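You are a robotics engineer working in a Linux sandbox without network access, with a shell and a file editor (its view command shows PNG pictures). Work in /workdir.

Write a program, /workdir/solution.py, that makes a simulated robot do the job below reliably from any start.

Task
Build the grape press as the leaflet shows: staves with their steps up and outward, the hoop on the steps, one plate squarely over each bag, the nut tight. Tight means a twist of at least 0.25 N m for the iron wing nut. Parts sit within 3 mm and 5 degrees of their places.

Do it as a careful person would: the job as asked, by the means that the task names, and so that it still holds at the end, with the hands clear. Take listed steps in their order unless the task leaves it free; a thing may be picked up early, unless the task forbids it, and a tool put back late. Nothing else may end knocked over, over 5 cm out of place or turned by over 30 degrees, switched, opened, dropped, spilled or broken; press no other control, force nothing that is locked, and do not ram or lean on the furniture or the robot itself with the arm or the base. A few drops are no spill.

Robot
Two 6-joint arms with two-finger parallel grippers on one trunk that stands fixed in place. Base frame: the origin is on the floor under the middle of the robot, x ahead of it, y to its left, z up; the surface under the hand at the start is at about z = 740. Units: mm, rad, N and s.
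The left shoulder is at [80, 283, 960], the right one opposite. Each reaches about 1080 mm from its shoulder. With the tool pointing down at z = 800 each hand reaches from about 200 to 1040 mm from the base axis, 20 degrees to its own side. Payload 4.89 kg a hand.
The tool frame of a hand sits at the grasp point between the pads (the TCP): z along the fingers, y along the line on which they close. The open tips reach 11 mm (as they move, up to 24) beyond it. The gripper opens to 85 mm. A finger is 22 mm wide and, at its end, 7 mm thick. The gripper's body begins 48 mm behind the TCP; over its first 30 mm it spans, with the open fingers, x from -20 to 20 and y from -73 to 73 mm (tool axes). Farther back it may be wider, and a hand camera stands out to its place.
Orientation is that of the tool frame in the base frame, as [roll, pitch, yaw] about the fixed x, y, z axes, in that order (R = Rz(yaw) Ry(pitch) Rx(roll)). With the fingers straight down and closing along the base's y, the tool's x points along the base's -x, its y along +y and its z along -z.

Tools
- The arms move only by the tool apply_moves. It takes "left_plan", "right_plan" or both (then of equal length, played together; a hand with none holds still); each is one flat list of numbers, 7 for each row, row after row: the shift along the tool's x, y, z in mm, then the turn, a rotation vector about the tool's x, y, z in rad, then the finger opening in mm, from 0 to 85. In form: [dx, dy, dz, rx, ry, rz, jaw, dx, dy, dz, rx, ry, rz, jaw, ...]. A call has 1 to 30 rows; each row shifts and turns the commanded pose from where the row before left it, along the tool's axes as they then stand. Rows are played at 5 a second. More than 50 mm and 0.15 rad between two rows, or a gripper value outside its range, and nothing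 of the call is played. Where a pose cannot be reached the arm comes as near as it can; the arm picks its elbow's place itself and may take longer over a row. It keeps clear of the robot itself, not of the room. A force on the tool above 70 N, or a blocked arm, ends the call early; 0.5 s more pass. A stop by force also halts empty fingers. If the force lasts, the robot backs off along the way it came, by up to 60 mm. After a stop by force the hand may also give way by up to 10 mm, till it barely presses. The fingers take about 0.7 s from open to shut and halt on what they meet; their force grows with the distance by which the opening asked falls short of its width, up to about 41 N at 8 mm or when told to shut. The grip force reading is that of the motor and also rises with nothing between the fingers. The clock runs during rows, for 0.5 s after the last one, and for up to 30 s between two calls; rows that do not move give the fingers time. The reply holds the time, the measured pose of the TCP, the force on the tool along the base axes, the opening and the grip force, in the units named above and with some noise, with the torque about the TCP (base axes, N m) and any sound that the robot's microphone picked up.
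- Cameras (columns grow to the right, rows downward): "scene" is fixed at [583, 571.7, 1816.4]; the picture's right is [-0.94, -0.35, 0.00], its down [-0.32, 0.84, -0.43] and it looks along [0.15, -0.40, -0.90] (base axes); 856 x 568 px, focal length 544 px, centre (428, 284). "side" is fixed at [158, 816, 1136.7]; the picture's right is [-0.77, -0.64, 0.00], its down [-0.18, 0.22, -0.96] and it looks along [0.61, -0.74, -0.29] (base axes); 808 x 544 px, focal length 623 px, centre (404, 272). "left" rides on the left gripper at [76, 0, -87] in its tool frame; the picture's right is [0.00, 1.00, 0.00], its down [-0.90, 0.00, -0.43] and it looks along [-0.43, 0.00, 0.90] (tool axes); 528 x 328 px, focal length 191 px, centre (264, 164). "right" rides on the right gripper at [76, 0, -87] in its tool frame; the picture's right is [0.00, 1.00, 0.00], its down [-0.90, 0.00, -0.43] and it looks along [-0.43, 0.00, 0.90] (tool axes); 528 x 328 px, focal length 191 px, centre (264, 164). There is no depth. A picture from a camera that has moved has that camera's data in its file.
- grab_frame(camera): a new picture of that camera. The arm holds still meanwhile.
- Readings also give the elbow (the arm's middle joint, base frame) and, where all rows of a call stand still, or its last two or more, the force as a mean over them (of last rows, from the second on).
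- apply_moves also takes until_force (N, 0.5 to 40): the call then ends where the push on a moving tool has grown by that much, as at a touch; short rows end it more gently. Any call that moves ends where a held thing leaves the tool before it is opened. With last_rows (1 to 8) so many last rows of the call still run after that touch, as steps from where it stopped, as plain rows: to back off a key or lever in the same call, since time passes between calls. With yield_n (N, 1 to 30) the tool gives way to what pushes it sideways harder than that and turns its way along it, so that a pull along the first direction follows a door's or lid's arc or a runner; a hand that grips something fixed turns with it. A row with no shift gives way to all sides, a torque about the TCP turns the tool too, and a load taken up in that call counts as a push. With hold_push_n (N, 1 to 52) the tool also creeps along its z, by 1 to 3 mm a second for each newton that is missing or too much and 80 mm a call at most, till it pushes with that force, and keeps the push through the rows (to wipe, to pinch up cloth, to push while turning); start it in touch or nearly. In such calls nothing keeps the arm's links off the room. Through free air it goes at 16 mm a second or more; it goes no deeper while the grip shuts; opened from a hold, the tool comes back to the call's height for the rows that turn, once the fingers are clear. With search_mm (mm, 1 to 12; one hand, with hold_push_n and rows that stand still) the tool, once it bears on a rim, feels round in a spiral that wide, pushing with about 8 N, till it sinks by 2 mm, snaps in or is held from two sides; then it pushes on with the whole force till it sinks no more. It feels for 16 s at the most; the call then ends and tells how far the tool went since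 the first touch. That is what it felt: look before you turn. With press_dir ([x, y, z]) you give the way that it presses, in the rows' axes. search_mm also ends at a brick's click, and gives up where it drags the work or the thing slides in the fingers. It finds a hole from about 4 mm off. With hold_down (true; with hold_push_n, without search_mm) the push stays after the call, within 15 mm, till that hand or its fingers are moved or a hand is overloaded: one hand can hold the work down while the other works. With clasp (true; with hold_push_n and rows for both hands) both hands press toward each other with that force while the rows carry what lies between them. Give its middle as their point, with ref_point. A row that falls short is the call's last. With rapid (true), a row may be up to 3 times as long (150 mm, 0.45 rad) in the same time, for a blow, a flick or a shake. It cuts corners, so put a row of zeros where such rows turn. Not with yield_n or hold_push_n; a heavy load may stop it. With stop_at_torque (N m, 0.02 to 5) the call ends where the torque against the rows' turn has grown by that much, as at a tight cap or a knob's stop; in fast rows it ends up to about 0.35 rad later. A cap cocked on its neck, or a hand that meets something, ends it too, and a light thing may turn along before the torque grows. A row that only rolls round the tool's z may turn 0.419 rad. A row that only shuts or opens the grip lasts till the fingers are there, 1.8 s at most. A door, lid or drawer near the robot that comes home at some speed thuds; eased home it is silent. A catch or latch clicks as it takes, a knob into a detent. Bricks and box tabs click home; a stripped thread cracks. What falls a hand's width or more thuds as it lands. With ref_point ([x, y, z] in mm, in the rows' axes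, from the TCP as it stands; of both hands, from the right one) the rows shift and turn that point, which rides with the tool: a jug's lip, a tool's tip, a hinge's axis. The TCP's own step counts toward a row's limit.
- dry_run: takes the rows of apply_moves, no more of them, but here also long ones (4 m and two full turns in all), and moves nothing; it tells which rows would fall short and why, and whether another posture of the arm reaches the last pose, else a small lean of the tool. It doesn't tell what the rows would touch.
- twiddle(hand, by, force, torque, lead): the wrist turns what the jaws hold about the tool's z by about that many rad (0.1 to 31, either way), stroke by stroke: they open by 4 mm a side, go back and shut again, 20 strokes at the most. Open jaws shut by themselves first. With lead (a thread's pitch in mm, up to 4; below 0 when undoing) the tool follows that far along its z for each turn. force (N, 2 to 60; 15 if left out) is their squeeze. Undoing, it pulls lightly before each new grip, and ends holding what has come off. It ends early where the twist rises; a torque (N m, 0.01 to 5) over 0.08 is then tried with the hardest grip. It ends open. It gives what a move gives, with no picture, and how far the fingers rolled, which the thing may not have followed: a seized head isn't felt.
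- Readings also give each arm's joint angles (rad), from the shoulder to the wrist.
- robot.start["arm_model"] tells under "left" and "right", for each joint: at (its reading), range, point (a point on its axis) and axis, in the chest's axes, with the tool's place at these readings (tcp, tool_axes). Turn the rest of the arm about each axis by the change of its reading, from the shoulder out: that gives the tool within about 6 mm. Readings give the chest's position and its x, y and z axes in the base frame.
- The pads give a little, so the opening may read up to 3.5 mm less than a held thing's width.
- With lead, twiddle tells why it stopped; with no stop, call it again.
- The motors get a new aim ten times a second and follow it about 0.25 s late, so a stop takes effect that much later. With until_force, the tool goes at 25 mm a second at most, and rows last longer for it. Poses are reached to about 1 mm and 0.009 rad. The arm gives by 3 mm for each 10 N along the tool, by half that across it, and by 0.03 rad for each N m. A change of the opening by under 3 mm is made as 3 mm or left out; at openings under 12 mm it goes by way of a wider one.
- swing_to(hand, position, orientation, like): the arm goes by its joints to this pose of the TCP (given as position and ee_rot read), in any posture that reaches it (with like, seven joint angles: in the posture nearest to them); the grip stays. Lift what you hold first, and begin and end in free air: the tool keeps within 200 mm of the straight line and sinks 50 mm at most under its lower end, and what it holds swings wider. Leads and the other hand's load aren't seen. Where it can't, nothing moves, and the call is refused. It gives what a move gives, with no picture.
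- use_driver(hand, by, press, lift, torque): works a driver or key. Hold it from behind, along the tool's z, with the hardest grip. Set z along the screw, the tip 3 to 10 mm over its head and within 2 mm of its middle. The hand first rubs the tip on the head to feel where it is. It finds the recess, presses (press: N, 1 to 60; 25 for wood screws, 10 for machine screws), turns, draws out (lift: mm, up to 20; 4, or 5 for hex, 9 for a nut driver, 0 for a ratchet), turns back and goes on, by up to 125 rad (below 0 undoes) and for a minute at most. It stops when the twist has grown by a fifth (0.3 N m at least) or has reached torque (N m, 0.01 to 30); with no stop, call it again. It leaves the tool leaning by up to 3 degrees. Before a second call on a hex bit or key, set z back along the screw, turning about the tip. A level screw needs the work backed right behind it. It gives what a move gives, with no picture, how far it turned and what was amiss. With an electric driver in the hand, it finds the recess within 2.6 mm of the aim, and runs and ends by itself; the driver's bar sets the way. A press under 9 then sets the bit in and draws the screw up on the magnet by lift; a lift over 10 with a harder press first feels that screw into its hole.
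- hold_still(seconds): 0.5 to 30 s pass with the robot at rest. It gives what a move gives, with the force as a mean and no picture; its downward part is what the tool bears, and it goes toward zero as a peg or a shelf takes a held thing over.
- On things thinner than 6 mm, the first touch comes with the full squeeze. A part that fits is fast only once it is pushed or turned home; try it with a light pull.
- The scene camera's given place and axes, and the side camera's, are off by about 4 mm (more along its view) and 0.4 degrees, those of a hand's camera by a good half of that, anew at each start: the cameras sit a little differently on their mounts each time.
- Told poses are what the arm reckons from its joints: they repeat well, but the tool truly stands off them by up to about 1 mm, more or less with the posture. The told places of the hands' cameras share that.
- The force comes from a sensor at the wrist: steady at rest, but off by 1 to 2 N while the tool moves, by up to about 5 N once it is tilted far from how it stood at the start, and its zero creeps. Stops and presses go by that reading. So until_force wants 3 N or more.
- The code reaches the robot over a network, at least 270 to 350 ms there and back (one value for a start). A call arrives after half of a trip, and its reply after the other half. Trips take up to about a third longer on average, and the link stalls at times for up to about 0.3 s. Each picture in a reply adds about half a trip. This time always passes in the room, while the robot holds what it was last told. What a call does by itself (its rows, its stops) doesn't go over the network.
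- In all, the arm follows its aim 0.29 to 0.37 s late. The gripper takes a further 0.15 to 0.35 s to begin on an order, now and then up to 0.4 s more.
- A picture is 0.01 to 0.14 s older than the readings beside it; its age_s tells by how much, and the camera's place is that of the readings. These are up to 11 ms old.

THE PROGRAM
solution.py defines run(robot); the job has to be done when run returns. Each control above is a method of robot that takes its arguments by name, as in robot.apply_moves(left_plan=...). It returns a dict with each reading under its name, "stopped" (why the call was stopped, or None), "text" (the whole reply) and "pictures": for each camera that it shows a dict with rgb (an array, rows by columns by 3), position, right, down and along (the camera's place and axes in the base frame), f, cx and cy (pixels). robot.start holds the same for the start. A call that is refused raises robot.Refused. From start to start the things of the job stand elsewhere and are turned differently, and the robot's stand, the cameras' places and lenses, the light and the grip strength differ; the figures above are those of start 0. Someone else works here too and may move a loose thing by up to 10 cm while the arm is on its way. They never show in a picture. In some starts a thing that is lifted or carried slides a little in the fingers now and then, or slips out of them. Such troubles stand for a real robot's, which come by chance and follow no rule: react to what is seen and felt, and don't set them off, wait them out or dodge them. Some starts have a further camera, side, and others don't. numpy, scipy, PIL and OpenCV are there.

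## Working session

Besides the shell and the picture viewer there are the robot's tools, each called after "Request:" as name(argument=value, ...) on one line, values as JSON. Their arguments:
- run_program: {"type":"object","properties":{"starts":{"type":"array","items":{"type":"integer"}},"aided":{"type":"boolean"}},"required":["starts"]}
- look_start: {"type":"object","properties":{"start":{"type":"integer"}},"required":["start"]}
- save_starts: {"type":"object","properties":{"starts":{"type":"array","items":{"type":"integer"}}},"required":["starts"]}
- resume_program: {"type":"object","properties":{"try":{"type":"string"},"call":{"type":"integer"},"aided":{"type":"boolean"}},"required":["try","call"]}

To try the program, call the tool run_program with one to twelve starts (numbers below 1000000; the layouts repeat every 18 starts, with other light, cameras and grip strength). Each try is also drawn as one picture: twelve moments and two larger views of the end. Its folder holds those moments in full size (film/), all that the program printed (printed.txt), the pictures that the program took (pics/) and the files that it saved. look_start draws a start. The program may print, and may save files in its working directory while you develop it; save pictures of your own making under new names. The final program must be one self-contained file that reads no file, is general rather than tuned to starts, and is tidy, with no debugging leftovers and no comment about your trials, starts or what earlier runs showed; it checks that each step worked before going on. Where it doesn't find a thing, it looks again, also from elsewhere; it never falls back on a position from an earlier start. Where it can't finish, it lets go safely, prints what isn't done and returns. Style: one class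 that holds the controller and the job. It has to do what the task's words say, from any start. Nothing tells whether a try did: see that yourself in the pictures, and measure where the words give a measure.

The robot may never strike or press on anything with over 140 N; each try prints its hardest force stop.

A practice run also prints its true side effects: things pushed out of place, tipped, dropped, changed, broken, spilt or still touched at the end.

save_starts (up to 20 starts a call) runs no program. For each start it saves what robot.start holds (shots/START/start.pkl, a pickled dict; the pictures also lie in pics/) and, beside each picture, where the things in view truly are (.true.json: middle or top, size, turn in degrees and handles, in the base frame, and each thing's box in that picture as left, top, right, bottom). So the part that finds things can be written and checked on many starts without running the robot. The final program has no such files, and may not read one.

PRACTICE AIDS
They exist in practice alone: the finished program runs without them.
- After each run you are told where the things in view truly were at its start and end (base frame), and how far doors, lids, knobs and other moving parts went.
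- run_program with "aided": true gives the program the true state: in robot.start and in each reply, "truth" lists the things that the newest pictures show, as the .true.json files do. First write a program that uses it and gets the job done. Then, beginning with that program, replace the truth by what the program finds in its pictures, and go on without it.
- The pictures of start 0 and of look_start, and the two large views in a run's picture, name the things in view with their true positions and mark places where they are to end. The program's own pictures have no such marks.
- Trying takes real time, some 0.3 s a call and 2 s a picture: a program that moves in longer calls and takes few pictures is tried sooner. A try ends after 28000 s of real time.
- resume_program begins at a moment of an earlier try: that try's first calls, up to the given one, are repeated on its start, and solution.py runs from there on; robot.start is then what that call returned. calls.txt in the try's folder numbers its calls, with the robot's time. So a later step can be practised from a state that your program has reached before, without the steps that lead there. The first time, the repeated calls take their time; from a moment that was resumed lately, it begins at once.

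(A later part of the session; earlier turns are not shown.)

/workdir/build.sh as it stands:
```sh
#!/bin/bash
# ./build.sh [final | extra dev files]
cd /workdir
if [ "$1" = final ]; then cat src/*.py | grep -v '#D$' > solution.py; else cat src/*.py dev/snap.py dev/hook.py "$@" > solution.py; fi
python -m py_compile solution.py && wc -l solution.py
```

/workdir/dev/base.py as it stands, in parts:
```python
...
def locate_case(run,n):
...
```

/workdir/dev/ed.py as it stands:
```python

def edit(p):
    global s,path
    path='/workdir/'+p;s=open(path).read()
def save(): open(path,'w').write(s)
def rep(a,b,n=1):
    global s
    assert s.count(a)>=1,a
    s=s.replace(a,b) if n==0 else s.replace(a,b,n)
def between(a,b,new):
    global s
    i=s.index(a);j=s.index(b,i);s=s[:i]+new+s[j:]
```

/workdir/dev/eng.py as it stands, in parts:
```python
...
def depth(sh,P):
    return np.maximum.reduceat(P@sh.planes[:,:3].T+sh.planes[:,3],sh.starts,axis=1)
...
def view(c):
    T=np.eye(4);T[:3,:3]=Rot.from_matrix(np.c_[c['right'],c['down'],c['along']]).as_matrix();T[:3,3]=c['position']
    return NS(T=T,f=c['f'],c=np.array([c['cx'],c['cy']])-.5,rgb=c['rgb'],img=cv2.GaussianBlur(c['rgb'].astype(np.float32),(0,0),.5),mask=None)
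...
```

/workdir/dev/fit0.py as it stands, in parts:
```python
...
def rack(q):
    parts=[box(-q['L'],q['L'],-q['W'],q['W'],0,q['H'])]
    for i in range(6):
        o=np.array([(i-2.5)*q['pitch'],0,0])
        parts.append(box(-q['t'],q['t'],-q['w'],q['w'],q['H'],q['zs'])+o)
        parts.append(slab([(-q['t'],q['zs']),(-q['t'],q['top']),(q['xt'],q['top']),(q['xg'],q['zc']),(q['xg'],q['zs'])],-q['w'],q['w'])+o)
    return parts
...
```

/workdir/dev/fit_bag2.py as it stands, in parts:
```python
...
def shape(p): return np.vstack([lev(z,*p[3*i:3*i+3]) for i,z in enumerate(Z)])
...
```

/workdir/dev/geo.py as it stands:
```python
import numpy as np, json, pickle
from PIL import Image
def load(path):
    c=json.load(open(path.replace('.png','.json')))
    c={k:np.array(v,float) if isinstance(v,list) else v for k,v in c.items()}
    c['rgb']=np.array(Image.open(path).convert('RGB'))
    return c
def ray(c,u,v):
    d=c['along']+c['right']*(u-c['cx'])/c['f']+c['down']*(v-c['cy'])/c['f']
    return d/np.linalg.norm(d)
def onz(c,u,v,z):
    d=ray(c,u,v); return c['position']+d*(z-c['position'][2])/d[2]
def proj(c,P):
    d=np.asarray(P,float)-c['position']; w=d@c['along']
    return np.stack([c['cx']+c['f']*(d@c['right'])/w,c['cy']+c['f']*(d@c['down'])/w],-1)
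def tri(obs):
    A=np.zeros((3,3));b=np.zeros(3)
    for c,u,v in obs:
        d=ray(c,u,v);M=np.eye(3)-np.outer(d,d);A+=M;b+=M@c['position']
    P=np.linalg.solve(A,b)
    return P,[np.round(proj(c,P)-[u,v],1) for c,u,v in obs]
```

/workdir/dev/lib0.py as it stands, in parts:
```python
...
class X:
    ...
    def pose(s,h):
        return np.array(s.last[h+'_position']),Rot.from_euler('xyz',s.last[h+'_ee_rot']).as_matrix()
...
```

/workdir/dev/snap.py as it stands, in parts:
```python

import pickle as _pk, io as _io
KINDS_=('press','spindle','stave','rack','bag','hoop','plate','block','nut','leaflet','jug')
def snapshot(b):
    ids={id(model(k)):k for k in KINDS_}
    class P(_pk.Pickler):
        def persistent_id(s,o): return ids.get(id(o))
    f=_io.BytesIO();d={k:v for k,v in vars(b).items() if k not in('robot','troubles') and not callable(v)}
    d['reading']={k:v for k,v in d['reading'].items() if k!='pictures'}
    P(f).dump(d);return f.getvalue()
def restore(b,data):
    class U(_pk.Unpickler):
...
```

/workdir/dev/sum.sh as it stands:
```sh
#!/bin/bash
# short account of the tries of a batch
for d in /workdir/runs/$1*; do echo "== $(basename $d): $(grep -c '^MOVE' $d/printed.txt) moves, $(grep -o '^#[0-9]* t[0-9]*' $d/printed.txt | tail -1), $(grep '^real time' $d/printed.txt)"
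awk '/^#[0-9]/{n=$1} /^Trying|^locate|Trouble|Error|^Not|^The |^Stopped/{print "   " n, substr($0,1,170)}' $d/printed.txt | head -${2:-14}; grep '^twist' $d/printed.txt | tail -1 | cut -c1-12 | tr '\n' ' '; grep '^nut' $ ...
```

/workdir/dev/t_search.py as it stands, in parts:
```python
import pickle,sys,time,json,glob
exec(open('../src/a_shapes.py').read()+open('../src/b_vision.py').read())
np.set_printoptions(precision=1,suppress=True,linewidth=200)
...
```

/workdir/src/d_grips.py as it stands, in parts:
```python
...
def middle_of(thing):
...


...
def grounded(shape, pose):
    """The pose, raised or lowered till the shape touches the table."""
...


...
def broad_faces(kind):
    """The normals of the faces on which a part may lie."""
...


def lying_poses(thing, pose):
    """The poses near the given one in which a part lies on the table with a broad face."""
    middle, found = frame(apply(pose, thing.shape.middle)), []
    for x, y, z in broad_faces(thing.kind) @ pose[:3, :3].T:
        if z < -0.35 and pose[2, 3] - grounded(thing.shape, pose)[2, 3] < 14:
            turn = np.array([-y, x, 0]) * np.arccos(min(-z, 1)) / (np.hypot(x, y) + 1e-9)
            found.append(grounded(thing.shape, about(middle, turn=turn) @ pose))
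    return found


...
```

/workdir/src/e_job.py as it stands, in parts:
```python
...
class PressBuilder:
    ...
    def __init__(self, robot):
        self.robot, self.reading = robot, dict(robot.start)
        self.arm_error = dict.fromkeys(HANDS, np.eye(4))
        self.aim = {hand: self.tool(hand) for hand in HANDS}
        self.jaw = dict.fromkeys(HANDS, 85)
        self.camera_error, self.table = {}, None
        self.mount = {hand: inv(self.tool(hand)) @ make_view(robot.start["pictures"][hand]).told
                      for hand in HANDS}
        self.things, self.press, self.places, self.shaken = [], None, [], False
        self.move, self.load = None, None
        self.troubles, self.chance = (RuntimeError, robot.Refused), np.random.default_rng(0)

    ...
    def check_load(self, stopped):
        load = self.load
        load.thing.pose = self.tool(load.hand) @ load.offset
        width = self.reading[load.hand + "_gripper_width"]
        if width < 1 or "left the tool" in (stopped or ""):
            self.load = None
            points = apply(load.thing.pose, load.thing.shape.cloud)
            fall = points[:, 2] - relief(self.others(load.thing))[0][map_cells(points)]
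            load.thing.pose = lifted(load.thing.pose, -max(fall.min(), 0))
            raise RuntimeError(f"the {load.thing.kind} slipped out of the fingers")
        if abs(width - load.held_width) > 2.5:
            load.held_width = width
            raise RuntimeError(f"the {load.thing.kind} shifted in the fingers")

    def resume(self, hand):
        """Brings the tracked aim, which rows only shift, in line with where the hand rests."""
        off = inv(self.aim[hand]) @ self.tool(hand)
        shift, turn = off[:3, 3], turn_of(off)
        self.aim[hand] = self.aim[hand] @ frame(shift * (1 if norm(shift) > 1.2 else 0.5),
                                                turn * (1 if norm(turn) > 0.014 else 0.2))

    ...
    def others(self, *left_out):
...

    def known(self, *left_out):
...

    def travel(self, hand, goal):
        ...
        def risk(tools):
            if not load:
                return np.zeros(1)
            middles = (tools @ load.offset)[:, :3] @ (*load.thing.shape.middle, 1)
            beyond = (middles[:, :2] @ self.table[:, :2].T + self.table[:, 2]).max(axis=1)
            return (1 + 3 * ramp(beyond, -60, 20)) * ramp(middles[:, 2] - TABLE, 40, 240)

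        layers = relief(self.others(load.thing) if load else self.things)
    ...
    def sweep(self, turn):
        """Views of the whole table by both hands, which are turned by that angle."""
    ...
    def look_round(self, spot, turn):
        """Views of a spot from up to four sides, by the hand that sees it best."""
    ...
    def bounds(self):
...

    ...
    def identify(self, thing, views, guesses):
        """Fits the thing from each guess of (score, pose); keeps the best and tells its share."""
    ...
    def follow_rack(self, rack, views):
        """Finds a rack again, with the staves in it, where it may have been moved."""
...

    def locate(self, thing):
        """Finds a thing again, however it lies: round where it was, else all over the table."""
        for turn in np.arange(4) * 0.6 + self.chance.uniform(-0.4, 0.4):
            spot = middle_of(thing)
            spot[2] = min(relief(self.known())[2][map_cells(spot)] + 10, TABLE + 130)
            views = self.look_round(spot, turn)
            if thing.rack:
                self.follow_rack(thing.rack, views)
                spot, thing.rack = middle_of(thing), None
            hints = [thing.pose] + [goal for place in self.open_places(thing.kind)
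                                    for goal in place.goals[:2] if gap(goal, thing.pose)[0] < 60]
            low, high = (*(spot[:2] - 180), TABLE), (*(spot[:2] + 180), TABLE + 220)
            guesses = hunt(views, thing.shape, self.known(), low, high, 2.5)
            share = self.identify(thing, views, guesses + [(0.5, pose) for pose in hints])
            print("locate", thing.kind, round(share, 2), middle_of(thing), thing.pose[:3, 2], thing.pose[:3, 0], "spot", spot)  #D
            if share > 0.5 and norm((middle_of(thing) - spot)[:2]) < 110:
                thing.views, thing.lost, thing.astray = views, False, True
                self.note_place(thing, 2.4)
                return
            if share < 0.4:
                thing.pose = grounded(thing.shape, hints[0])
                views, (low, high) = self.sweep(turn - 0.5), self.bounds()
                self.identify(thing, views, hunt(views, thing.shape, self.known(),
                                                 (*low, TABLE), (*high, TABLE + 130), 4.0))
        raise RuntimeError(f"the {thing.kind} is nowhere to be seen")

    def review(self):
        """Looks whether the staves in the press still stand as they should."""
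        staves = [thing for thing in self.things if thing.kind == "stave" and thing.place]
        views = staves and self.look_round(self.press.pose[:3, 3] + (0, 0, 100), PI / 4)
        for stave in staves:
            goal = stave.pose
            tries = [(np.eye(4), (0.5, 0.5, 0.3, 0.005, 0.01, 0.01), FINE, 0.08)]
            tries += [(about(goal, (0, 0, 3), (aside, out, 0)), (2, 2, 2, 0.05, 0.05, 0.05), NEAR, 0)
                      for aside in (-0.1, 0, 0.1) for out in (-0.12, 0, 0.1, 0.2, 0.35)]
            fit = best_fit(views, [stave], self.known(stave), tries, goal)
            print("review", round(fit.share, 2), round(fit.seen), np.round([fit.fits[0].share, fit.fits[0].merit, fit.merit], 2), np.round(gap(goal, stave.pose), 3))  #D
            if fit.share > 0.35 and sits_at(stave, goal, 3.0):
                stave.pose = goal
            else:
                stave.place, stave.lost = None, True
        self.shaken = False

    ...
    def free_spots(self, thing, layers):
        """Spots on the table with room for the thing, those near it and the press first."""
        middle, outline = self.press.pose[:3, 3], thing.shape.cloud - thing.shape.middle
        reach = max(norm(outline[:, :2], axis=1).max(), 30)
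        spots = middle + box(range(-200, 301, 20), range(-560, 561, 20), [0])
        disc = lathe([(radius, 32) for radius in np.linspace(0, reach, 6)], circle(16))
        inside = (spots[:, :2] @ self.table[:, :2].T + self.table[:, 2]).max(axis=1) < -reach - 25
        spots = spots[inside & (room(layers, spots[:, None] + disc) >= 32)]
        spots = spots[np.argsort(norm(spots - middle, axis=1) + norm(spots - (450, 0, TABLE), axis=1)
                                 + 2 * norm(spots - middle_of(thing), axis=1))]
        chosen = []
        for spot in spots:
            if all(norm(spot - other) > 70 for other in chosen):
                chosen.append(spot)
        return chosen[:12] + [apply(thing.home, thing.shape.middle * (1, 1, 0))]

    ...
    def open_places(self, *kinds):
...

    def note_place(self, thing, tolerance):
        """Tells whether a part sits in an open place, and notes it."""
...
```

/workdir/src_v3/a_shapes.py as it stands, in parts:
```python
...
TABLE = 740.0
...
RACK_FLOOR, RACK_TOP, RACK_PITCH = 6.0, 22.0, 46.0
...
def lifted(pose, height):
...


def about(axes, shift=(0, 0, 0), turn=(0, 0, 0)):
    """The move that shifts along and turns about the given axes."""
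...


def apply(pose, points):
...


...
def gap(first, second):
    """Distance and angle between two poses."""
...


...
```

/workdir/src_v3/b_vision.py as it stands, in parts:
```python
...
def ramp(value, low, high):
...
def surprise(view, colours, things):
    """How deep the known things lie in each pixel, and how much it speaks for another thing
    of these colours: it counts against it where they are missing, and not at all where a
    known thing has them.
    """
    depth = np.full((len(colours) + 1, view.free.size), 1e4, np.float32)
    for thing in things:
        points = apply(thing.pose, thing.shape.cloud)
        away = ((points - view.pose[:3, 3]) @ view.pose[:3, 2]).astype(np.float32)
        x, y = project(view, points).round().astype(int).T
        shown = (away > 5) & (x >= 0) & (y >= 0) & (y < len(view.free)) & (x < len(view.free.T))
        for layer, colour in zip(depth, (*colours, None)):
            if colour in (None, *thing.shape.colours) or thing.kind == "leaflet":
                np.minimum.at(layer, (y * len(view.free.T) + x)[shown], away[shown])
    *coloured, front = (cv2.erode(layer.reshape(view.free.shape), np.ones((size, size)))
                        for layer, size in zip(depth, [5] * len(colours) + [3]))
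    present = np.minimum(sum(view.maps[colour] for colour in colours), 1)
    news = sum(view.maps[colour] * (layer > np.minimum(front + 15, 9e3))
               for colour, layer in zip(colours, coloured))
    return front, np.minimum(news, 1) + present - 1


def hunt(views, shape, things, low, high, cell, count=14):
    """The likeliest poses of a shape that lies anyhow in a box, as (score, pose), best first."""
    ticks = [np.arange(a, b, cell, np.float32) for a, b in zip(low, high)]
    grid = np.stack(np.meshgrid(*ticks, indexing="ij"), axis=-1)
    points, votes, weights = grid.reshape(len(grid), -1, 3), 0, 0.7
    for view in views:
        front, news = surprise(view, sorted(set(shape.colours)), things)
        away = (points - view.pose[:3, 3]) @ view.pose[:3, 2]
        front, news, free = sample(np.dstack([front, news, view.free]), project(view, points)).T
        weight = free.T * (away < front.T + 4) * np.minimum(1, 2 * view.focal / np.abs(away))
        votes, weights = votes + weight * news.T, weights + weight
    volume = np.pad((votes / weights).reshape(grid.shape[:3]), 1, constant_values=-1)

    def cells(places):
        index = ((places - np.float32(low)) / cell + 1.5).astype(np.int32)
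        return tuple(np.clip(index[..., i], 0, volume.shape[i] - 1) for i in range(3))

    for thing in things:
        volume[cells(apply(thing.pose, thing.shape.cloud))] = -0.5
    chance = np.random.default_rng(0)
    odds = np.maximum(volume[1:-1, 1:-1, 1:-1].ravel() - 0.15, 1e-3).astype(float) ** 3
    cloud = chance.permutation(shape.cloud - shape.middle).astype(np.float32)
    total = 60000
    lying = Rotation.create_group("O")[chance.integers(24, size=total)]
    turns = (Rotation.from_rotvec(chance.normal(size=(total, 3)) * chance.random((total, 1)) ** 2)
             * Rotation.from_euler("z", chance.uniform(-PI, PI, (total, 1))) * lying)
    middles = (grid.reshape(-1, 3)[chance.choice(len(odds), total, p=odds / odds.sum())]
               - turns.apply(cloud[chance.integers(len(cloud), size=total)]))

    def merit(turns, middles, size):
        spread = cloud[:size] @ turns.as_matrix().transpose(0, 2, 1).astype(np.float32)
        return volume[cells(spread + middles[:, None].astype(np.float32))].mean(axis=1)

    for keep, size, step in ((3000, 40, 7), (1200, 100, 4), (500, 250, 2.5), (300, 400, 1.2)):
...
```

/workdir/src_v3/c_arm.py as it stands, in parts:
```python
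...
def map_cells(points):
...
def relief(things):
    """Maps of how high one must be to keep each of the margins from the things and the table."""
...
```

```bash
cd /workdir; dev/sum.sh 022 12; ./build.sh final; cp solution.py dev/solution_022.py
```

```text
== 022_start21: 19 moves, #490 t1164, real time 1852 cpu 70
   #489 The press is built and the nut is tight.
twist 0.55 s nut 0.68 158.77 30
== 022_start22: 20 moves, #523 t1295, real time 1929 cpu 78
   #89 Trying again, as the stave slipped out of the fingers.
   #100 locate stave 0.91 [807.82 172.17 795.16] [0. 0. 1.] [-1.   -0.01  0.  ] spot [807.14 171.96 777.3 ]
   #239 locate stave 0.71 [680.43  73.65 834.25] [0. 0. 1.] [-0.26  0.97  0.  ] spot [680.37  73.74 810.1 ]
   #522 The press is built and the nut is tight.
twist 0.59 s nut 0.72 158.15 56
== 022_start23: 20 moves, #508 t1180, real time 1778 cpu 74
   #32 Trying again, as the bag is not where it was.
   #41 locate bag 0.79 [860.45 128.75 765.  ] [0. 0. 1.] [-0.87  0.49  0.  ] spot [838.39  33.19 755.3 ]
   #507 The press is built and the nut is tight.
twist 0.58 s nut 0.78 158.16 58
== 022_start24: 21 moves, #572 t1385, real time 2281 cpu 96
   #202 Trying again, as the stave has slid in the fingers.
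   #218 locate stave 0.96 [809.82 -31.7  790.  ] [0. 0. 1.] [0.05 1.   0.  ] spot [810.03 -30.9  755.3 ]
   #309 Trying again, as the stave has slid in the fingers.
   #325 locate stave 0.95 [810.12 -32.08 790.  ] [0. 0. 1.] [-0.85  0.53  0.  ] spot [810.03 -30.9  755.3 ]
   #571 The press is built and the nut is tight.
twist 0.59 s nut 0.49 160.03 -2
== 022_start25: 19 moves, #492 t1164, real time 1727 cpu 68
   #491 The press is built and the nut is tight.
twist 0.56 s nut 0.65 158.82 147
== 022_start26: 15 moves, #360 t831, real time 1433 cpu 60
   #264 Trying again, as the stave slipped out of the fingers.
   #274 locate stave 0.68 [659.83 131.85 940.95] [-0.34  0.9  -0.28] [ 0.01 -0.3  -0.95] spot [640.6  198.25 777.3 ]
   #288 Trying again, as the stave is not where it was.
   #298 locate stave 0.15 [659.45 131.44 941.14] [ 0.29 -0.94  0.19] [0.57 0.33 0.75] spot [659.83 131.85 755.3 ]
   #325 locate stave 0.26 [672.79 760.71 810.47] [-0.12  0.89 -0.44] [-0.39  0.37  0.84] spot [513.94 633.38 755.3 ]
   #353 locate stave 0.4 [1032.05  735.07  873.68] [ 0.04  0.99 -0.12] [ 0.27 -0.13 -0.95] spot [903.49 640.01 755.3 ]
   #355 locate stave 0.56 [942.23 853.38 810.33] [ 0.23  0.71 -0.66] [ 0.86 -0.47 -0.2 ] spot [1032.05  735.07  755.3 ]
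   #355 Trying again, as the stave is nowhere to be seen.
   #361 locate stave 0.51 [1063.39  971.38  766.85] [ 0.2   0.77 -0.61] [0.01 0.62 0.78] spot [942.23 853.38 755.3 ]
   #361 AttributeError: 'float' object has no attribute 'reshape'
== 022_start27: 19 moves, #493 t1177, real time 1873 cpu 75
   #59 locate bag 0.62 [741.72 -99.74 809.57] [0. 0. 1.] [1.   0.01 0.  ] spot [742.66 -99.08 800.3 ]
   #492 The press is built and the nut is tight.
twist 0.54 s nut 0.62 157.85 58
== 022_start28: 20 moves, #514 t1205, real time 1794 cpu 78
   #77 locate bag 0.8 [610.41  48.45 809.59] [0. 0. 1.] [-1.   -0.06  0.  ] spot [610.51  47.94 800.3 ]
   #513 The press is built and the nut is tight.
twist 0.55 s nut 0.73 158.46 147
1696 solution.py
```

```bash
cd /workdir && awk '/^#258 /{p=1} /^#300 /{p=0} p' runs/022_start26/printed.txt | grep -v 'grab_frame\|^review\|^off place' | cut -c1-190; tail -22 runs/022_start26/printed.txt | cut -c1-150 | head -20; cat > dev/t5.py <<'E'
exec(open('/workdir/dev/base.py').read())
b,t,vs=locate_case('022_start26',274)
ims=[cv2.resize(v.rgb,None,fx=1.3,fy=1.3) for v in vs]
cv2.imwrite('pics/m.png',np.vstack([np.hstack(ims[:2]),np.hstack(ims[2:4])])[...,::-1])
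E
python dev/t5.py
```

```text
confirm stave 0.77 0.81 87 [0.58 0.  ]
#259 t575 l n2 [643.3 198.  892. ] F [-0.7, -0.3, 0.5] w 22.7 0.1   
#260 t578 l n4 [643.7 198.  850.1] F [-0.9, 0.2, 0.4] w 22.7 0.1 {'until_force': 8}  
#261 t580 l n1 [643.7 198.  850.2] F [-0.5, 0.1, 0.4] w 8.1 39.6   left_mean force: [-0.68, 0.06, 0.36] | right_mean force: [0.25, -0.34, 0.32]
#262 t582 l n6 [643.6 198.1 882.1] F [-0.4, 0.1, -0.5] w 8.1 39.8   
#263 t583 l n2 [643.4 198.3 883.9] F [-0.6, -0.1, -0.1] w 8.1 39.6   
#264 t585 l n5 [643.5 198.  953.5] F [-0.7, 0.0, 0.6] w 0.0 32.0  stopped in row 5 (left hand): the held thing left the tool; the commanded pose is now the measured one stopped in row 5 (lef
Trying again, as the stave slipped out of the fingers.
#265 t587 l n1 [643.4 198.1 953.5] F [-0.5, -0.1, 0.2] w 16.8 0.0   left_mean force: [-0.64, -0.17, 0.06] | right_mean force: [0.23, -0.35, 0.35]
#266 t589 l n5 [ 643.1  198.1 1003.6] F [-0.6, 0.2, -0.3] w 16.8 0.1   
==== LOCATE stave after call 266
#267 t593 l n17 [718.8 207.2 910.1] F [-0.5, -0.3, 0.6] w 85.1 0.1   
#269 t598 l n17 [632.1 276.6 909.7] F [0.0, -0.4, -0.2] w 85.1 0.1   
#271 t603 l n17 [562.6 189.7 909.7] F [-0.7, 0.8, -0.4] w 85.1 0.0   
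#273 t608 l n17 [650.  119.7 909.2] F [-0.5, 0.5, 0.1] w 85.1 0.0   
   guess [ 0.19  0.51  0.57 84.93] [662.  132.2 940.9] [ 0.3  -0.91  0.29] [-0.    0.3   0.95]
   guess [ 0.18  0.46  0.51 92.17] [666.7 139.8 939.3] [ 0.43 -0.86  0.27] [-0.06  0.28  0.96]
   guess [  0.18   0.45   0.5  121.15] [652.4 142.7 937.5] [ 0.32 -0.9   0.29] [-0.01  0.3   0.95]
   guess [  0.17   0.41   0.49 124.93] [659.4 145.8 936.6] [ 0.47 -0.84  0.27] [-0.    0.3   0.95]
   flips 50 39 43 49 45 39 67 55 43 43 38 34 51
locate stave 0.68 [659.83 131.85 940.95] [-0.34  0.9  -0.28] [ 0.01 -0.3  -0.95] spot [640.6  198.25 777.3 ]
#275 t612 l n8 [ 649.6  119.9 1009.5] F [-1.1, 0.2, -0.2] w 85.1 0.1   
#276 t619 l n30 [ 758.4   71.5 1026.4] F [-0.8, -0.1, -0.5] w 85.1 0.0   
#277 t621 l n5 [ 768.4   68.9 1030.1] F [-0.3, 0.1, -0.1] w 85.1 0.0   
#279 t626 l n17 [ 631.2   68.7 1029.7] F [-0.5, 0.3, -0.3] w 85.1 0.0   
#281 t631 l n18 [644.1 -55.5 972.1] F [-0.8, 0.9, 0.2] w 85.1 0.0   
#283 t636 l n17 [735.6 -34.9 985. ] F [-1.1, -0.3, 0.2] w 85.1 0.1   
==== STEP stave after call 284
MOVE stave left [676.62  86.92 955.09] [879.72  60.64 740.  ] w 28 grip [-11.33   0.    54.54] [ 0.87 -0.   -0.5 ] cam [ 0.5  -0.    0.87] cost 1.62 32 False
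#285 t655 l n30 [697.4 130.2 994.9] F [-0.3, 0.2, -0.3] w 43.1 0.0   
#286 t656 l n4 [ 681.3  142.6 1000.2] F [-0.4, 0.4, -0.5] w 43.1 0.0   
#287 t658 l n5 [649.4 174.1 984.7] F [-0.5, 0.5, -0.2] w 43.1 0.1   
confirm stave 0.23 0.29 130 [2.54 0.03]
Trying again, as the stave is not where it was.
==== LOCATE stave after call 288
#289 t661 l n4 [694.5 174.3 999.8] F [-0.7, 0.6, -0.7] w 85.1 0.1   
#290 t666 l n20 [751.4 162.1 945.3] F [-0.6, -0.3, 0.5] w 85.1 0.1   
#292 t670 l n14 [677.6 227.  945.4] F [-0.2, 0.1, -0.2] w 85.1 0.2   
#294 t672 l n4 [639.6 238.4 945.4] F [-0.7, -0.3, 0.1] w 85.1 0.0   
#295 t677 l n18 [565.7 148.7 945.8] F [-0.5, 1.1, -0.2] w 85.1 0.0   
#297 t681 l n14 [599.1  57.1 945.2] F [-1.3, 1.0, -0.1] w 85.1 0.0   
   guess [  0.5    0.15   0.36 426.13] [660.5 135.4 939.3] [-0.31  0.93 -0.2 ] [-0.02 -0.21 -0.98]
   guess [  0.04   0.23   0.32 228.86] [654.5 221.8 923.7] [ 0.96  0.27 -0.1 ] [-0.14  0.15 -0.98]
   guess [  0.05   0.18   0.24 232.95] [650.4 221.6 925.6] [-0.98 -0.07  0.2 ] [-0.17 -0.33 -0.93]
   guess [  0.04   0.17   0.21 223.99] [628.6 215.  925.6] [ 0.95  0.25 -0.21] [-0.25  0.12 -0.96]
   flips 20 17 21 18 20 16 19 22 15 21 17 20 20
locate stave 0.15 [659.45 131.44 941.14] [ 0.29 -0.94  0.19] [0.57 0.33 0.75] spot [659.83 131.85 755.3 ]
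#299 t688 l n17 [ 599.   399.9 1009.2] F [-0.3, -0.3, 0.0] w 85.1 0.0   
    try: (globals().get('dev_run') or _run)(spy)
         ~~~~~~~~~~~~~~~~~~~~~~~~~~~~~~~~~~^^^^^
  File "solution.py", line 1712, in run
    PressBuilder(robot).build()
    ~~~~~~~~~~~~~~~~~~~~~~~~~^^
  File "solution.py", line 1700, in build
    self.assemble()
    ~~~~~~~~~~~~~^^
  File "solution.py", line 1599, in assemble
    self.locate(max(lost, key=lambda thing: ORDER.index(thing.kind)))
    ~~~~~~~~~~~^^^^^^^^^^^^^^^^^^^^^^^^^^^^^^^^^^^^^^^^^^^^^^^^^^^^^^
  File "solution.py", line 1772, in _say_locate
    print('==== LOCATE',thing.kind,'after call',self.robot.n);return _locate(self,thing)
                                                                     ~~~~~~~^^^^^^^^^^^^
  File "solution.py", line 1325, in locate
    guesses = hunt(views, thing.shape, self.known(), low, high, 2.5)
  File "solution.py", line 540, in hunt
    volume = np.pad((votes / weights).reshape(grid.shape[:3]), 1, constant_values=-1)
                    ^^^^^^^^^^^^^^^^^^^^^^^^^
AttributeError: 'float' object has no attribute 'reshape'
```

View /workdir/pics/m.png

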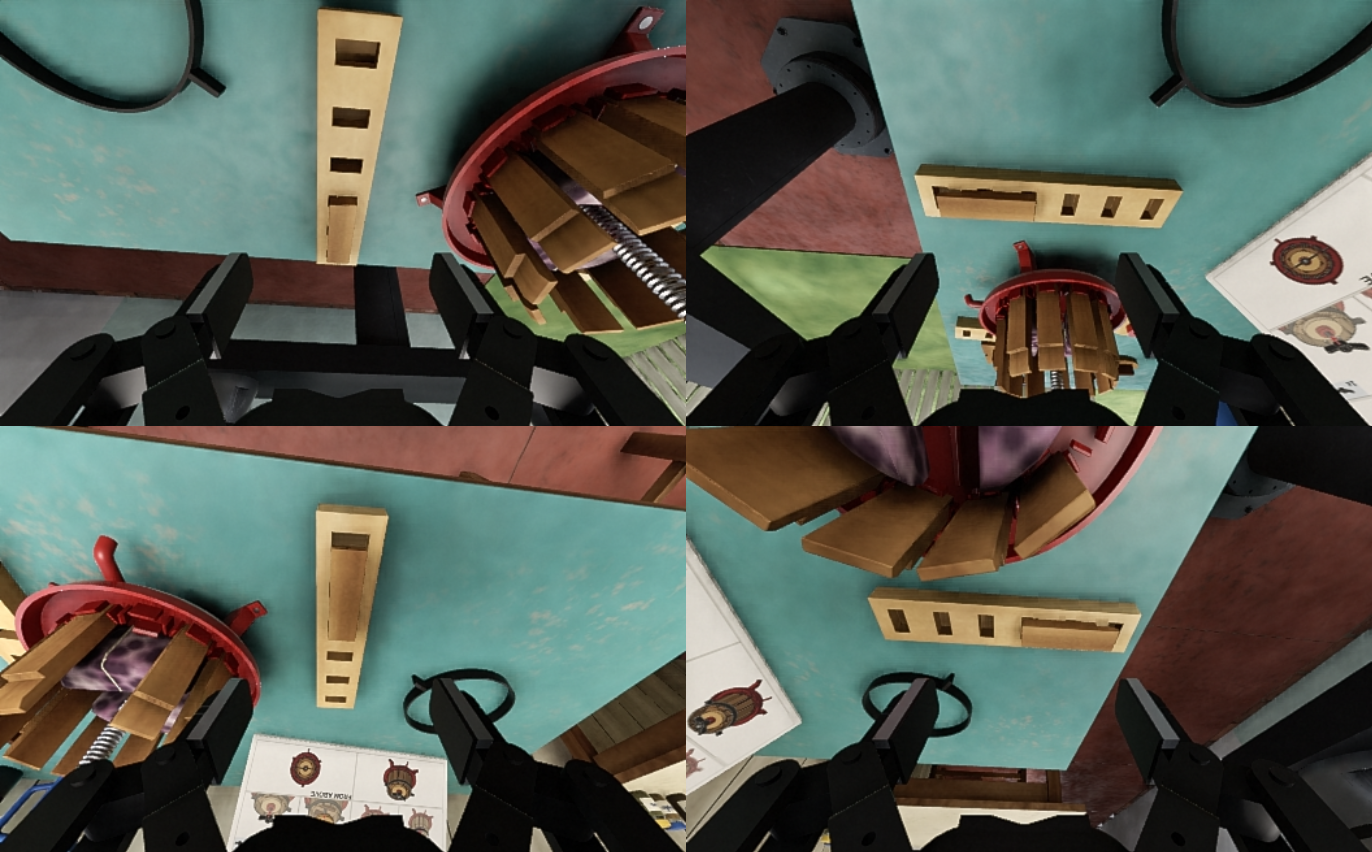

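```bash
cd /workdir && cat dev/t_loc.py && python - <<'E'
exec(open('dev/ed.py').read())
edit('src/b_vision.py')
rep("""        for layer, colour in zip(depth, (*colours, None)):
            if colour in (None, *thing.shape.colours) or thing.kind == "leaflet":
                np.minimum.at(layer, (y * len(view.free.T) + x)[shown], away[shown])
""","""        pixels, away = (y * len(view.free.T) + x)[shown], away[shown]
        np.minimum.at(depth[-1], pixels, away)
        if thing.kind == "rack" and len(pixels):
            # A stave that lies on a rack is darker than it.
            green = view.image[..., 1].ravel()[pixels]
            away = np.where(green > 0.82 * np.percentile(green, 85), away, 1e4)
        for layer, colour in zip(depth, colours):
            if colour in thing.shape.colours or thing.kind == "leaflet":
                np.minimum.at(layer, pixels, away)
""")
rep('''def hunt(views, shape, things, low, high, cell, count=14):
    """The likeliest poses of a shape that lies anyhow in a box, as (score, pose), best first."""''',
'''def hunt(views, shape, things, low, high, cell, ground, count=14):
    """The likeliest poses of a shape that lies anyhow in a box, as (score, pose), best first.

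    ground gives the height of what there is to lie on under any points.
    """''')
rep("""    points, votes, weights = grid.reshape(len(grid), -1, 3), 0, 0.7
""","""    points = grid.reshape(len(grid), -1, 3)
    votes, weights = np.zeros(points.shape[:2], np.float32), 0.7
""")
rep("""    chance = np.random.default_rng(0)
    odds = np.maximum(volume[1:-1, 1:-1, 1:-1].ravel() - 0.15, 1e-3).astype(float) ** 3
""","""    chance = np.random.default_rng(0)
    odds = np.maximum(volume[1:-1, 1:-1, 1:-1] - 0.15, 1e-3).astype(float) ** 3
    odds = (odds * (grid[..., 2] - ground(grid) < 2 * shape.radius)).ravel()
""")
rep("""        return volume[cells(spread + middles[:, None].astype(np.float32))].mean(axis=1)
""","""        spread += middles[:, None]
        floating = (spread[..., 2] - ground(spread)).min(axis=1)
        return volume[cells(spread)].mean(axis=1) - 0.3 * ramp(floating, 4, 24)
""")
save()
edit('src/d_grips.py')
rep('''    """The poses near the given one in which a part lies on the table with a broad face."""''',
    '''    """The poses near the given one in which a part lies flat on the table or on a rack."""''')
rep("""    for x, y, z in broad_faces(thing.kind) @ pose[:3, :3].T:
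        if z < -0.35 and pose[2, 3] - grounded(thing.shape, pose)[2, 3] < 14:
""","""    height = pose[2, 3] - grounded(thing.shape, pose)[2, 3]
    for x, y, z in broad_faces(thing.kind) @ pose[:3, :3].T:
        if z < -0.35 and height < RACK_TOP + 8:
""")
rep("""            found.append(grounded(thing.shape, about(middle, turn=turn) @ pose))
""","""            flat = grounded(thing.shape, about(middle, turn=turn) @ pose)
            found.append(lifted(flat, RACK_TOP * (height > 14)))
""")
save()
edit('src/e_job.py')
rep("(RuntimeError, robot.Refused), np.random.default_rng(0)","""(RuntimeError, ValueError, robot.Refused), np.random.default_rng(0)""")
rep("""            points = apply(load.thing.pose, load.thing.shape.cloud)
            fall = points[:, 2] - relief(self.others(load.thing))[0][map_cells(points)]
            load.thing.pose = lifted(load.thing.pose, -max(fall.min(), 0))
""","""            fall = self.hover(load.thing, relief(self.others(load.thing)))
            load.thing.pose = lifted(load.thing.pose, -max(fall, 0))
""")
rep("""    def resume(self, hand):""","""    @staticmethod
    def hover(thing, layers):
        \"\"\"How far the thing hangs over what is beneath it.\"\"\"
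        points = apply(thing.pose, thing.shape.cloud)
        return (points[:, 2] - layers[0][map_cells(points)]).min()

    def beyond_table(self, points):
        \"\"\"How far the points lie outside the part of the table that things stood on.\"\"\"
        return (points[..., :2] @ self.table[:, :2].T + self.table[:, 2]).max(axis=-1)

    def resume(self, hand):""")
rep("""            beyond = (middles[:, :2] @ self.table[:, :2].T + self.table[:, 2]).max(axis=1)
            return (1 + 3 * ramp(beyond, -60, 20)) * ramp(middles[:, 2] - TABLE, 40, 240)
""","""            return ((1 + 3 * ramp(self.beyond_table(middles), -60, 20))
                    * ramp(middles[:, 2] - TABLE, 40, 240))
""")
rep("""        inside = (spots[:, :2] @ self.table[:, :2].T + self.table[:, 2]).max(axis=1) < -reach - 25
""","""        inside = self.beyond_table(spots) < -reach - 25
""")
between("    def locate(self, thing):","    def review(self):",'''    def locate(self, thing):
        """Finds a thing again, however it lies: round where it was, and all over the table."""
        def ground(points):
            return heights[map_cells(points)]

        expected = thing.pose
        for attempt, turn in enumerate(np.arange(4) * 0.6 + self.chance.uniform(-0.4, 0.4)):
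            layers, thing.pose = relief(self.known()), expected
            heights = np.where(self.on_table, layers[0], 0)
            if attempt % 2:
                views, (low, high) = self.sweep(turn - 1), self.bounds()
                self.identify(thing, views, hunt(views, thing.shape, self.known(), (*low, TABLE),
                                                 (*high, TABLE + 130), 4.0, ground))
            spot = middle_of(thing)
            spot[2] = min(layers[2][map_cells(spot)] + 10, TABLE + 130)
            views = self.look_round(spot, turn)
            if thing.rack:
                self.follow_rack(thing.rack, views)
                layers = relief(self.known())
                heights = np.where(self.on_table, layers[0], 0)
                expected, spot, thing.rack = thing.pose, middle_of(thing), None
            hints = [thing.pose] + [goal for place in self.open_places(thing.kind)
                                    for goal in place.goals[:2] if gap(goal, thing.pose)[0] < 60]
            low, high = (*(spot[:2] - 180), TABLE), (*(spot[:2] + 180), TABLE + 220)
            guesses = hunt(views, thing.shape, self.known(), low, high, 2.5, ground)
            share = self.identify(thing, views, guesses + [(0.5, pose) for pose in hints])
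            print("locate", thing.kind, round(share, 2), middle_of(thing), thing.pose[:3, 2], thing.pose[:3, 0], "spot", spot, "hover", round(self.hover(thing, layers), 1))  #D
            if share > 0.5 and self.hover(thing, layers) < 6:
                if norm((middle_of(thing) - spot)[:2]) < 110:
                    thing.views, thing.lost, thing.astray = views, False, True
                    self.note_place(thing, 2.4)
                    return
                expected = thing.pose
        thing.pose = expected
        raise RuntimeError(f"the {thing.kind} is nowhere to be seen")

''')
save()
E
```

```text
exec(open('/workdir/dev/base.py').read())
import re,io,contextlib
ims=[]
for run in sys.argv[1:]:
    run,_,only=run.partition(':')
    n=0;ns=[]
    for l in open(f'/workdir/runs/{run}/printed.txt'):
        if l[0]=='#': n=int(l[1:].split()[0])
        if l.startswith('locate'): ns.append((n,l.split()[2]))
    for n,old in ns:
        if only and str(n) not in only.split(','): continue
        b,t,vs=locate_case(run,n);b.look_round=lambda *a:vs
        def sweep(*a): raise RuntimeError('sweep')
        b.sweep=sweep;o=io.StringIO();t0=time.time()
        ide=b.identify
        def once(*a):
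            b.identify=sweep;return ide(*a)
        b.identify=once
        with contextlib.redirect_stdout(o):
            try: b.locate(t)
            except RuntimeError as e: pass
        tr=[x for x in _L[run].L[n][2].get('truth',[]) if t.kind in x['name'].split() and 'centre' in x]
        x=min(tr,key=lambda x:norm(x['centre']-middle_of(t))) if tr else None
        L=o.getvalue().splitlines()
        print(run,n,'old',old,[l for l in L if l.startswith('locate')][0].split('spot')[0][7:],'tilt',round(np.degrees(tilt_of(t.pose))),'|',x and (x['centre'],x.get('tilt')),'LOST' if t.lost else '',f'{time.time()-t0:.0f}s')
        if only: print('\n'.join(l for l in L if l.startswith('  ')));ims+=show(vs,[t],middle_of(t),b.others(t),size=62,sc=3)
if ims: sheet(ims)
```

```bash
cd /workdir && python - <<'E'
exec(open('dev/ed.py').read())
edit('src/b_vision.py')
rep("""    odds = (odds * (grid[..., 2] - ground(grid) < 2 * shape.radius)).ravel()
""","""    over = np.pad(grid[..., 2] - ground(grid[:, :, :1]), 1, "edge")
    odds = (odds * (over[1:-1, 1:-1, 1:-1] < 2 * shape.radius)).ravel()
""")
rep("""        spread += middles[:, None]
        floating = (spread[..., 2] - ground(spread)).min(axis=1)
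        return volume[cells(spread)].mean(axis=1) - 0.3 * ramp(floating, 4, 24)
""","""        index = cells(spread + middles[:, None].astype(np.float32))
        return volume[index].mean(axis=1) - 0.3 * ramp(over[index].min(axis=1), 4, 24)
""")
save()
edit('src/e_job.py')
rep("""            return heights[map_cells(points)]
""","""            return np.where(self.beyond_table(points) < 150, layers[0][map_cells(points)], 0)
""")
rep("""            heights = np.where(self.on_table, layers[0], 0)
            if attempt""","""            if attempt""")
rep("""                layers = relief(self.known())
                heights = np.where(self.on_table, layers[0], 0)
                expected, spot, thing.rack = thing.pose, middle_of(thing), None
""","""                expected, spot, thing.rack = thing.pose, middle_of(thing), None
                layers = relief(self.known())
""")
save()
edit('dev/t_loc.py')
rep(".split('spot')[0][7:]",".split('spot')[0][7:],[l for l in L if l.startswith('locate')][0].split()[-1]")
save()
E
python dev/t_loc.py 022_start26:274
```

```text
022_start26 274 old 0.68 stave 0.84 [598.26 196.03 769.  ] [-1.   -0.04  0.  ] [-0.  0. -1.]  -0.8 tilt 90 | None  3s
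   guess [  0.59   0.85   1.08 432.24] [598.2 196.  768.7] [-1.   -0.04  0.  ] [-0.  0. -1.]
   guess [  0.59   0.84   1.07 432.24] [598.2 196.  768.7] [-1.   -0.04  0.  ] [-0.    0.01 -1.  ]
   guess [  0.59   0.82   1.05 441.91] [598.1 196.  768.7] [ 1.    0.04 -0.  ] [-0.    0.01 -1.  ]
   guess [  0.59   0.81   1.04 441.97] [598.  196.  768.7] [ 1.    0.04 -0.  ] [-0.01  0.01 -1.  ]
   flips 88 59 62 84 63 58 66 60 57 70 60 61 88 45 93 49 91 71 72
```

```bash
cd /workdir && (timeout 570 python dev/t_loc.py 019_start10 019_start12 > /tmp/a.txt 2>&1 & timeout 570 python dev/t_loc.py 019_start14 019_start15 > /tmp/b.txt 2>&1; wait); cat /tmp/a.txt /tmp/b.txt | sed 's/\[[^]]*\] \[[^]]*\]  *\(-\?[0-9.]*\) tilt/ h\1 tilt/' | cut -c5-150 | awk '!s[$5 $7 $8]++' | head -60
```

```text
start10 50 old 0.76 bag 0.71 [ 717.95 -134.8   766.99]  h-3.7 tilt 60 | ([719.0, -137.0, 767.0], 114)  4s
start10 59 old 0.69 bag 0.69 [ 719.08 -136.06  766.6 ]  h-28.6 tilt 67 | ([719.0, -137.0, 767.0], 114)  4s
start10 68 old 0.69 bag 0.69 [ 719.12 -136.14  766.41]  h-2.5 tilt 67 | ([719.0, -137.0, 767.0], 114)  4s
start10 77 old 0.71 bag 0.72 [ 719.27 -136.07  766.33]  h-30.7 tilt 68 | ([719.0, -137.0, 767.0], 114)  4s
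start10 86 old 0.71 bag 0.72 [ 719.18 -136.33  767.13]  h-2.1 tilt 66 | ([719.0, -137.0, 767.0], 114)  5s
start10 95 old 0.72 bag 0.73 [ 718.87 -136.18  767.28]  h-2.4 tilt 64 | ([719.0, -137.0, 767.0], 114)  5s
start10 113 old 0.72 bag 0.72 [ 719.25 -136.22  766.65]  h-2.4 tilt 67 | ([719.0, -137.0, 767.0], 114)  4s
start10 123 old 0.73 bag 0.73 [ 718.96 -136.29  766.71]  h-2.4 tilt 67 | ([719.0, -137.0, 767.0], 114)  4s
start12 40 old 0.77 bag 0.77 [702.38 264.72 765.  ]  h-0.8 tilt 0 | ([702.0, 264.0, 765.0], 0)  4s
start12 59 old 0.81 bag 0.8 [768.74 259.11 765.  ]  h-0.8 tilt 0 | ([768.0, 259.0, 765.0], 0)  3s
start12 105 old 0.84 bag 0.84 [661.42  -2.91 809.48]  h-1.3 tilt 0 | ([661.0, -2.0, 810.0], 0)  4s
start12 129 old 0.85 bag 0.85 [662.06  -0.34 809.46]  h-1.3 tilt 0 | ([661.0, 1.0, 810.0], 0)  4s
start12 186 old 0.95 stave 0.95 [ 821.2  -215.14  756.81]  h-2.3 tilt 112 | ([821.0, -215.0, 757.0], 112) LOST 5s
start12 195 old 0.93 stave 0.91 [ 821.38 -215.65  756.81]  h-2.3 tilt 112 | ([821.0, -215.0, 757.0], 112)  3s
start12 227 old 0.73 stave 0.84 [860.92 -95.93 747.24]  h-0.7 tilt 90 | ([860.0, -95.0, 747.0], 90)  4s
start12 235 old 0.7 stave 0.95 [861.08 -95.88 747.  ]  h-0.8 tilt 90 | ([860.0, -95.0, 747.0], 90)  3s
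start12 244 old 0.77 stave 0.88 [861.13 -95.84 747.  ]  h-0.8 tilt 90 | ([860.0, -95.0, 747.0], 90)  4s
start12 253 old 0.76 stave 0.93 [861.09 -95.91 747.  ]  h-0.8 tilt 90 | ([860.0, -95.0, 747.0], 90)  4s
start12 262 old 0.81 stave 0.93 [861.08 -95.42 747.  ]  h-0.8 tilt 90 | ([860.0, -95.0, 747.0], 90)  3s
start12 271 old 0.78 stave 0.91 [861.04 -95.68 747.  ]  h-0.8 tilt 90 | ([860.0, -95.0, 747.0], 90)  5s
start12 280 old 0.75 stave 0.93 [860.95 -95.49 747.  ]  h-0.8 tilt 90 | ([860.0, -95.0, 747.0], 90)  4s
start12 288 old 0.78 stave 0.91 [861.   -95.83 747.  ]  h-0.8 tilt 90 | ([860.0, -95.0, 747.0], 90)  4s
start14 49 old 0.68 bag 0.69 [738.01 103.73 823.55]  h-100.9 tilt 43 | ([738.0, 104.0, 823.0], 43)  4s
start14 91 old 0.61 bag 0.62 [740.07  98.68 810.09]  h-0.7 tilt 0 | ([740.0, 99.0, 810.0], 0)  4s
start14 111 old 0.78 bag 0.77 [ 590.07 -263.5   765.  ]  h-0.8 tilt 0 | ([590.0, -264.0, 765.0], 0)  3s
start14 122 old 0.75 bag 0.72 [ 621.26 -182.29  765.  ]  h-0.8 tilt 0 | ([621.0, -183.0, 765.0], 0)  3s
start14 161 old 0.73 stave 0.73 [756.36  24.53 746.69]  h-66.0 tilt 87 | ([757.0, 25.0, 747.0], 90)  5s
start14 170 old 0.62 stave 0.68 [755.18  23.07 745.48]  h-68.8 tilt 86 | ([757.0, 25.0, 747.0], 90)  5s
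start14 179 old 0.68 stave 0.79 [756.57  24.83 747.  ]  h-59.8 tilt 90 | ([757.0, 25.0, 747.0], 90)  6s
start14 188 old 0.7 stave 0.8 [756.42  23.76 745.64]  h-68.3 tilt 98 | ([757.0, 25.0, 747.0], 90)  6s
start14 197 old 0.79 stave 0.82 [756.12  24.77 747.  ]  h-59.8 tilt 90 | ([757.0, 25.0, 747.0], 90)  6s
start14 206 old 0.74 stave 0.76 [755.88  24.66 747.  ]  h-59.8 tilt 90 | ([757.0, 25.0, 747.0], 90)  5s
start14 215 old 0.72 stave 0.72 [757.02  25.41 744.22]  h-68.4 tilt 94 | ([757.0, 25.0, 747.0], 90)  5s
start14 224 old 0.83 stave 0.84 [756.44  24.34 744.54]  h-68.1 tilt 95 | ([757.0, 25.0, 747.0], 90)  6s
start14 233 old 0.68 stave 0.68 [757.23  24.75 745.33]  h-67.5 tilt 94 | ([757.0, 25.0, 747.0], 90)  5s
start15 40 old 0.84 bag 0.8 [562.69 353.9  765.  ]  h-0.8 tilt 0 | ([563.0, 353.0, 765.0], 0)  3s
start15 59 old 0.82 bag 0.8 [600.52 350.99 765.  ]  h-0.8 tilt 0 | ([601.0, 350.0, 765.0], 0)  3s
start15 97 old 0.87 bag 0.84 [ 595.49 -257.17  765.  ]  h-0.8 tilt 0 | ([595.0, -258.0, 765.0], 0)  3s
start15 140 old 0.95 stave 0.94 [791.08 -81.69 790.  ]  h-0.8 tilt 0 | ([790.0, -83.0, 790.0], 0)  4s
start15 177 old 0.37 stave 0.54 [782.57 270.75 783.83]  h-25.7 tilt 42 | ([778.0, 259.0, 802.0], 37)  3s
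start15 204 old 0.87 stave 0.88 [778.16 259.9  801.31]  h-40.6 tilt 37 | ([778.0, 259.0, 802.0], 37)  3s
start15 370 old 0.81 stave 0.81 [621.14 -69.92 811.08]  h-1.7 tilt 0 | ([620.0, -71.0, 812.0], 0)  6s
start15 416 old 0.11 stave 0.6 [ 749.17 -122.98  755.1 ]  h-15.3 tilt 90 | ([720.0, -24.0, 835.0], 0) LOST 4s
start15 443 old 0.39 stave 0.59 [754.18 240.39 769.  ]  h-84.8 tilt 90 | ([749.0, 256.0, 796.0], 8) LOST 4s
```

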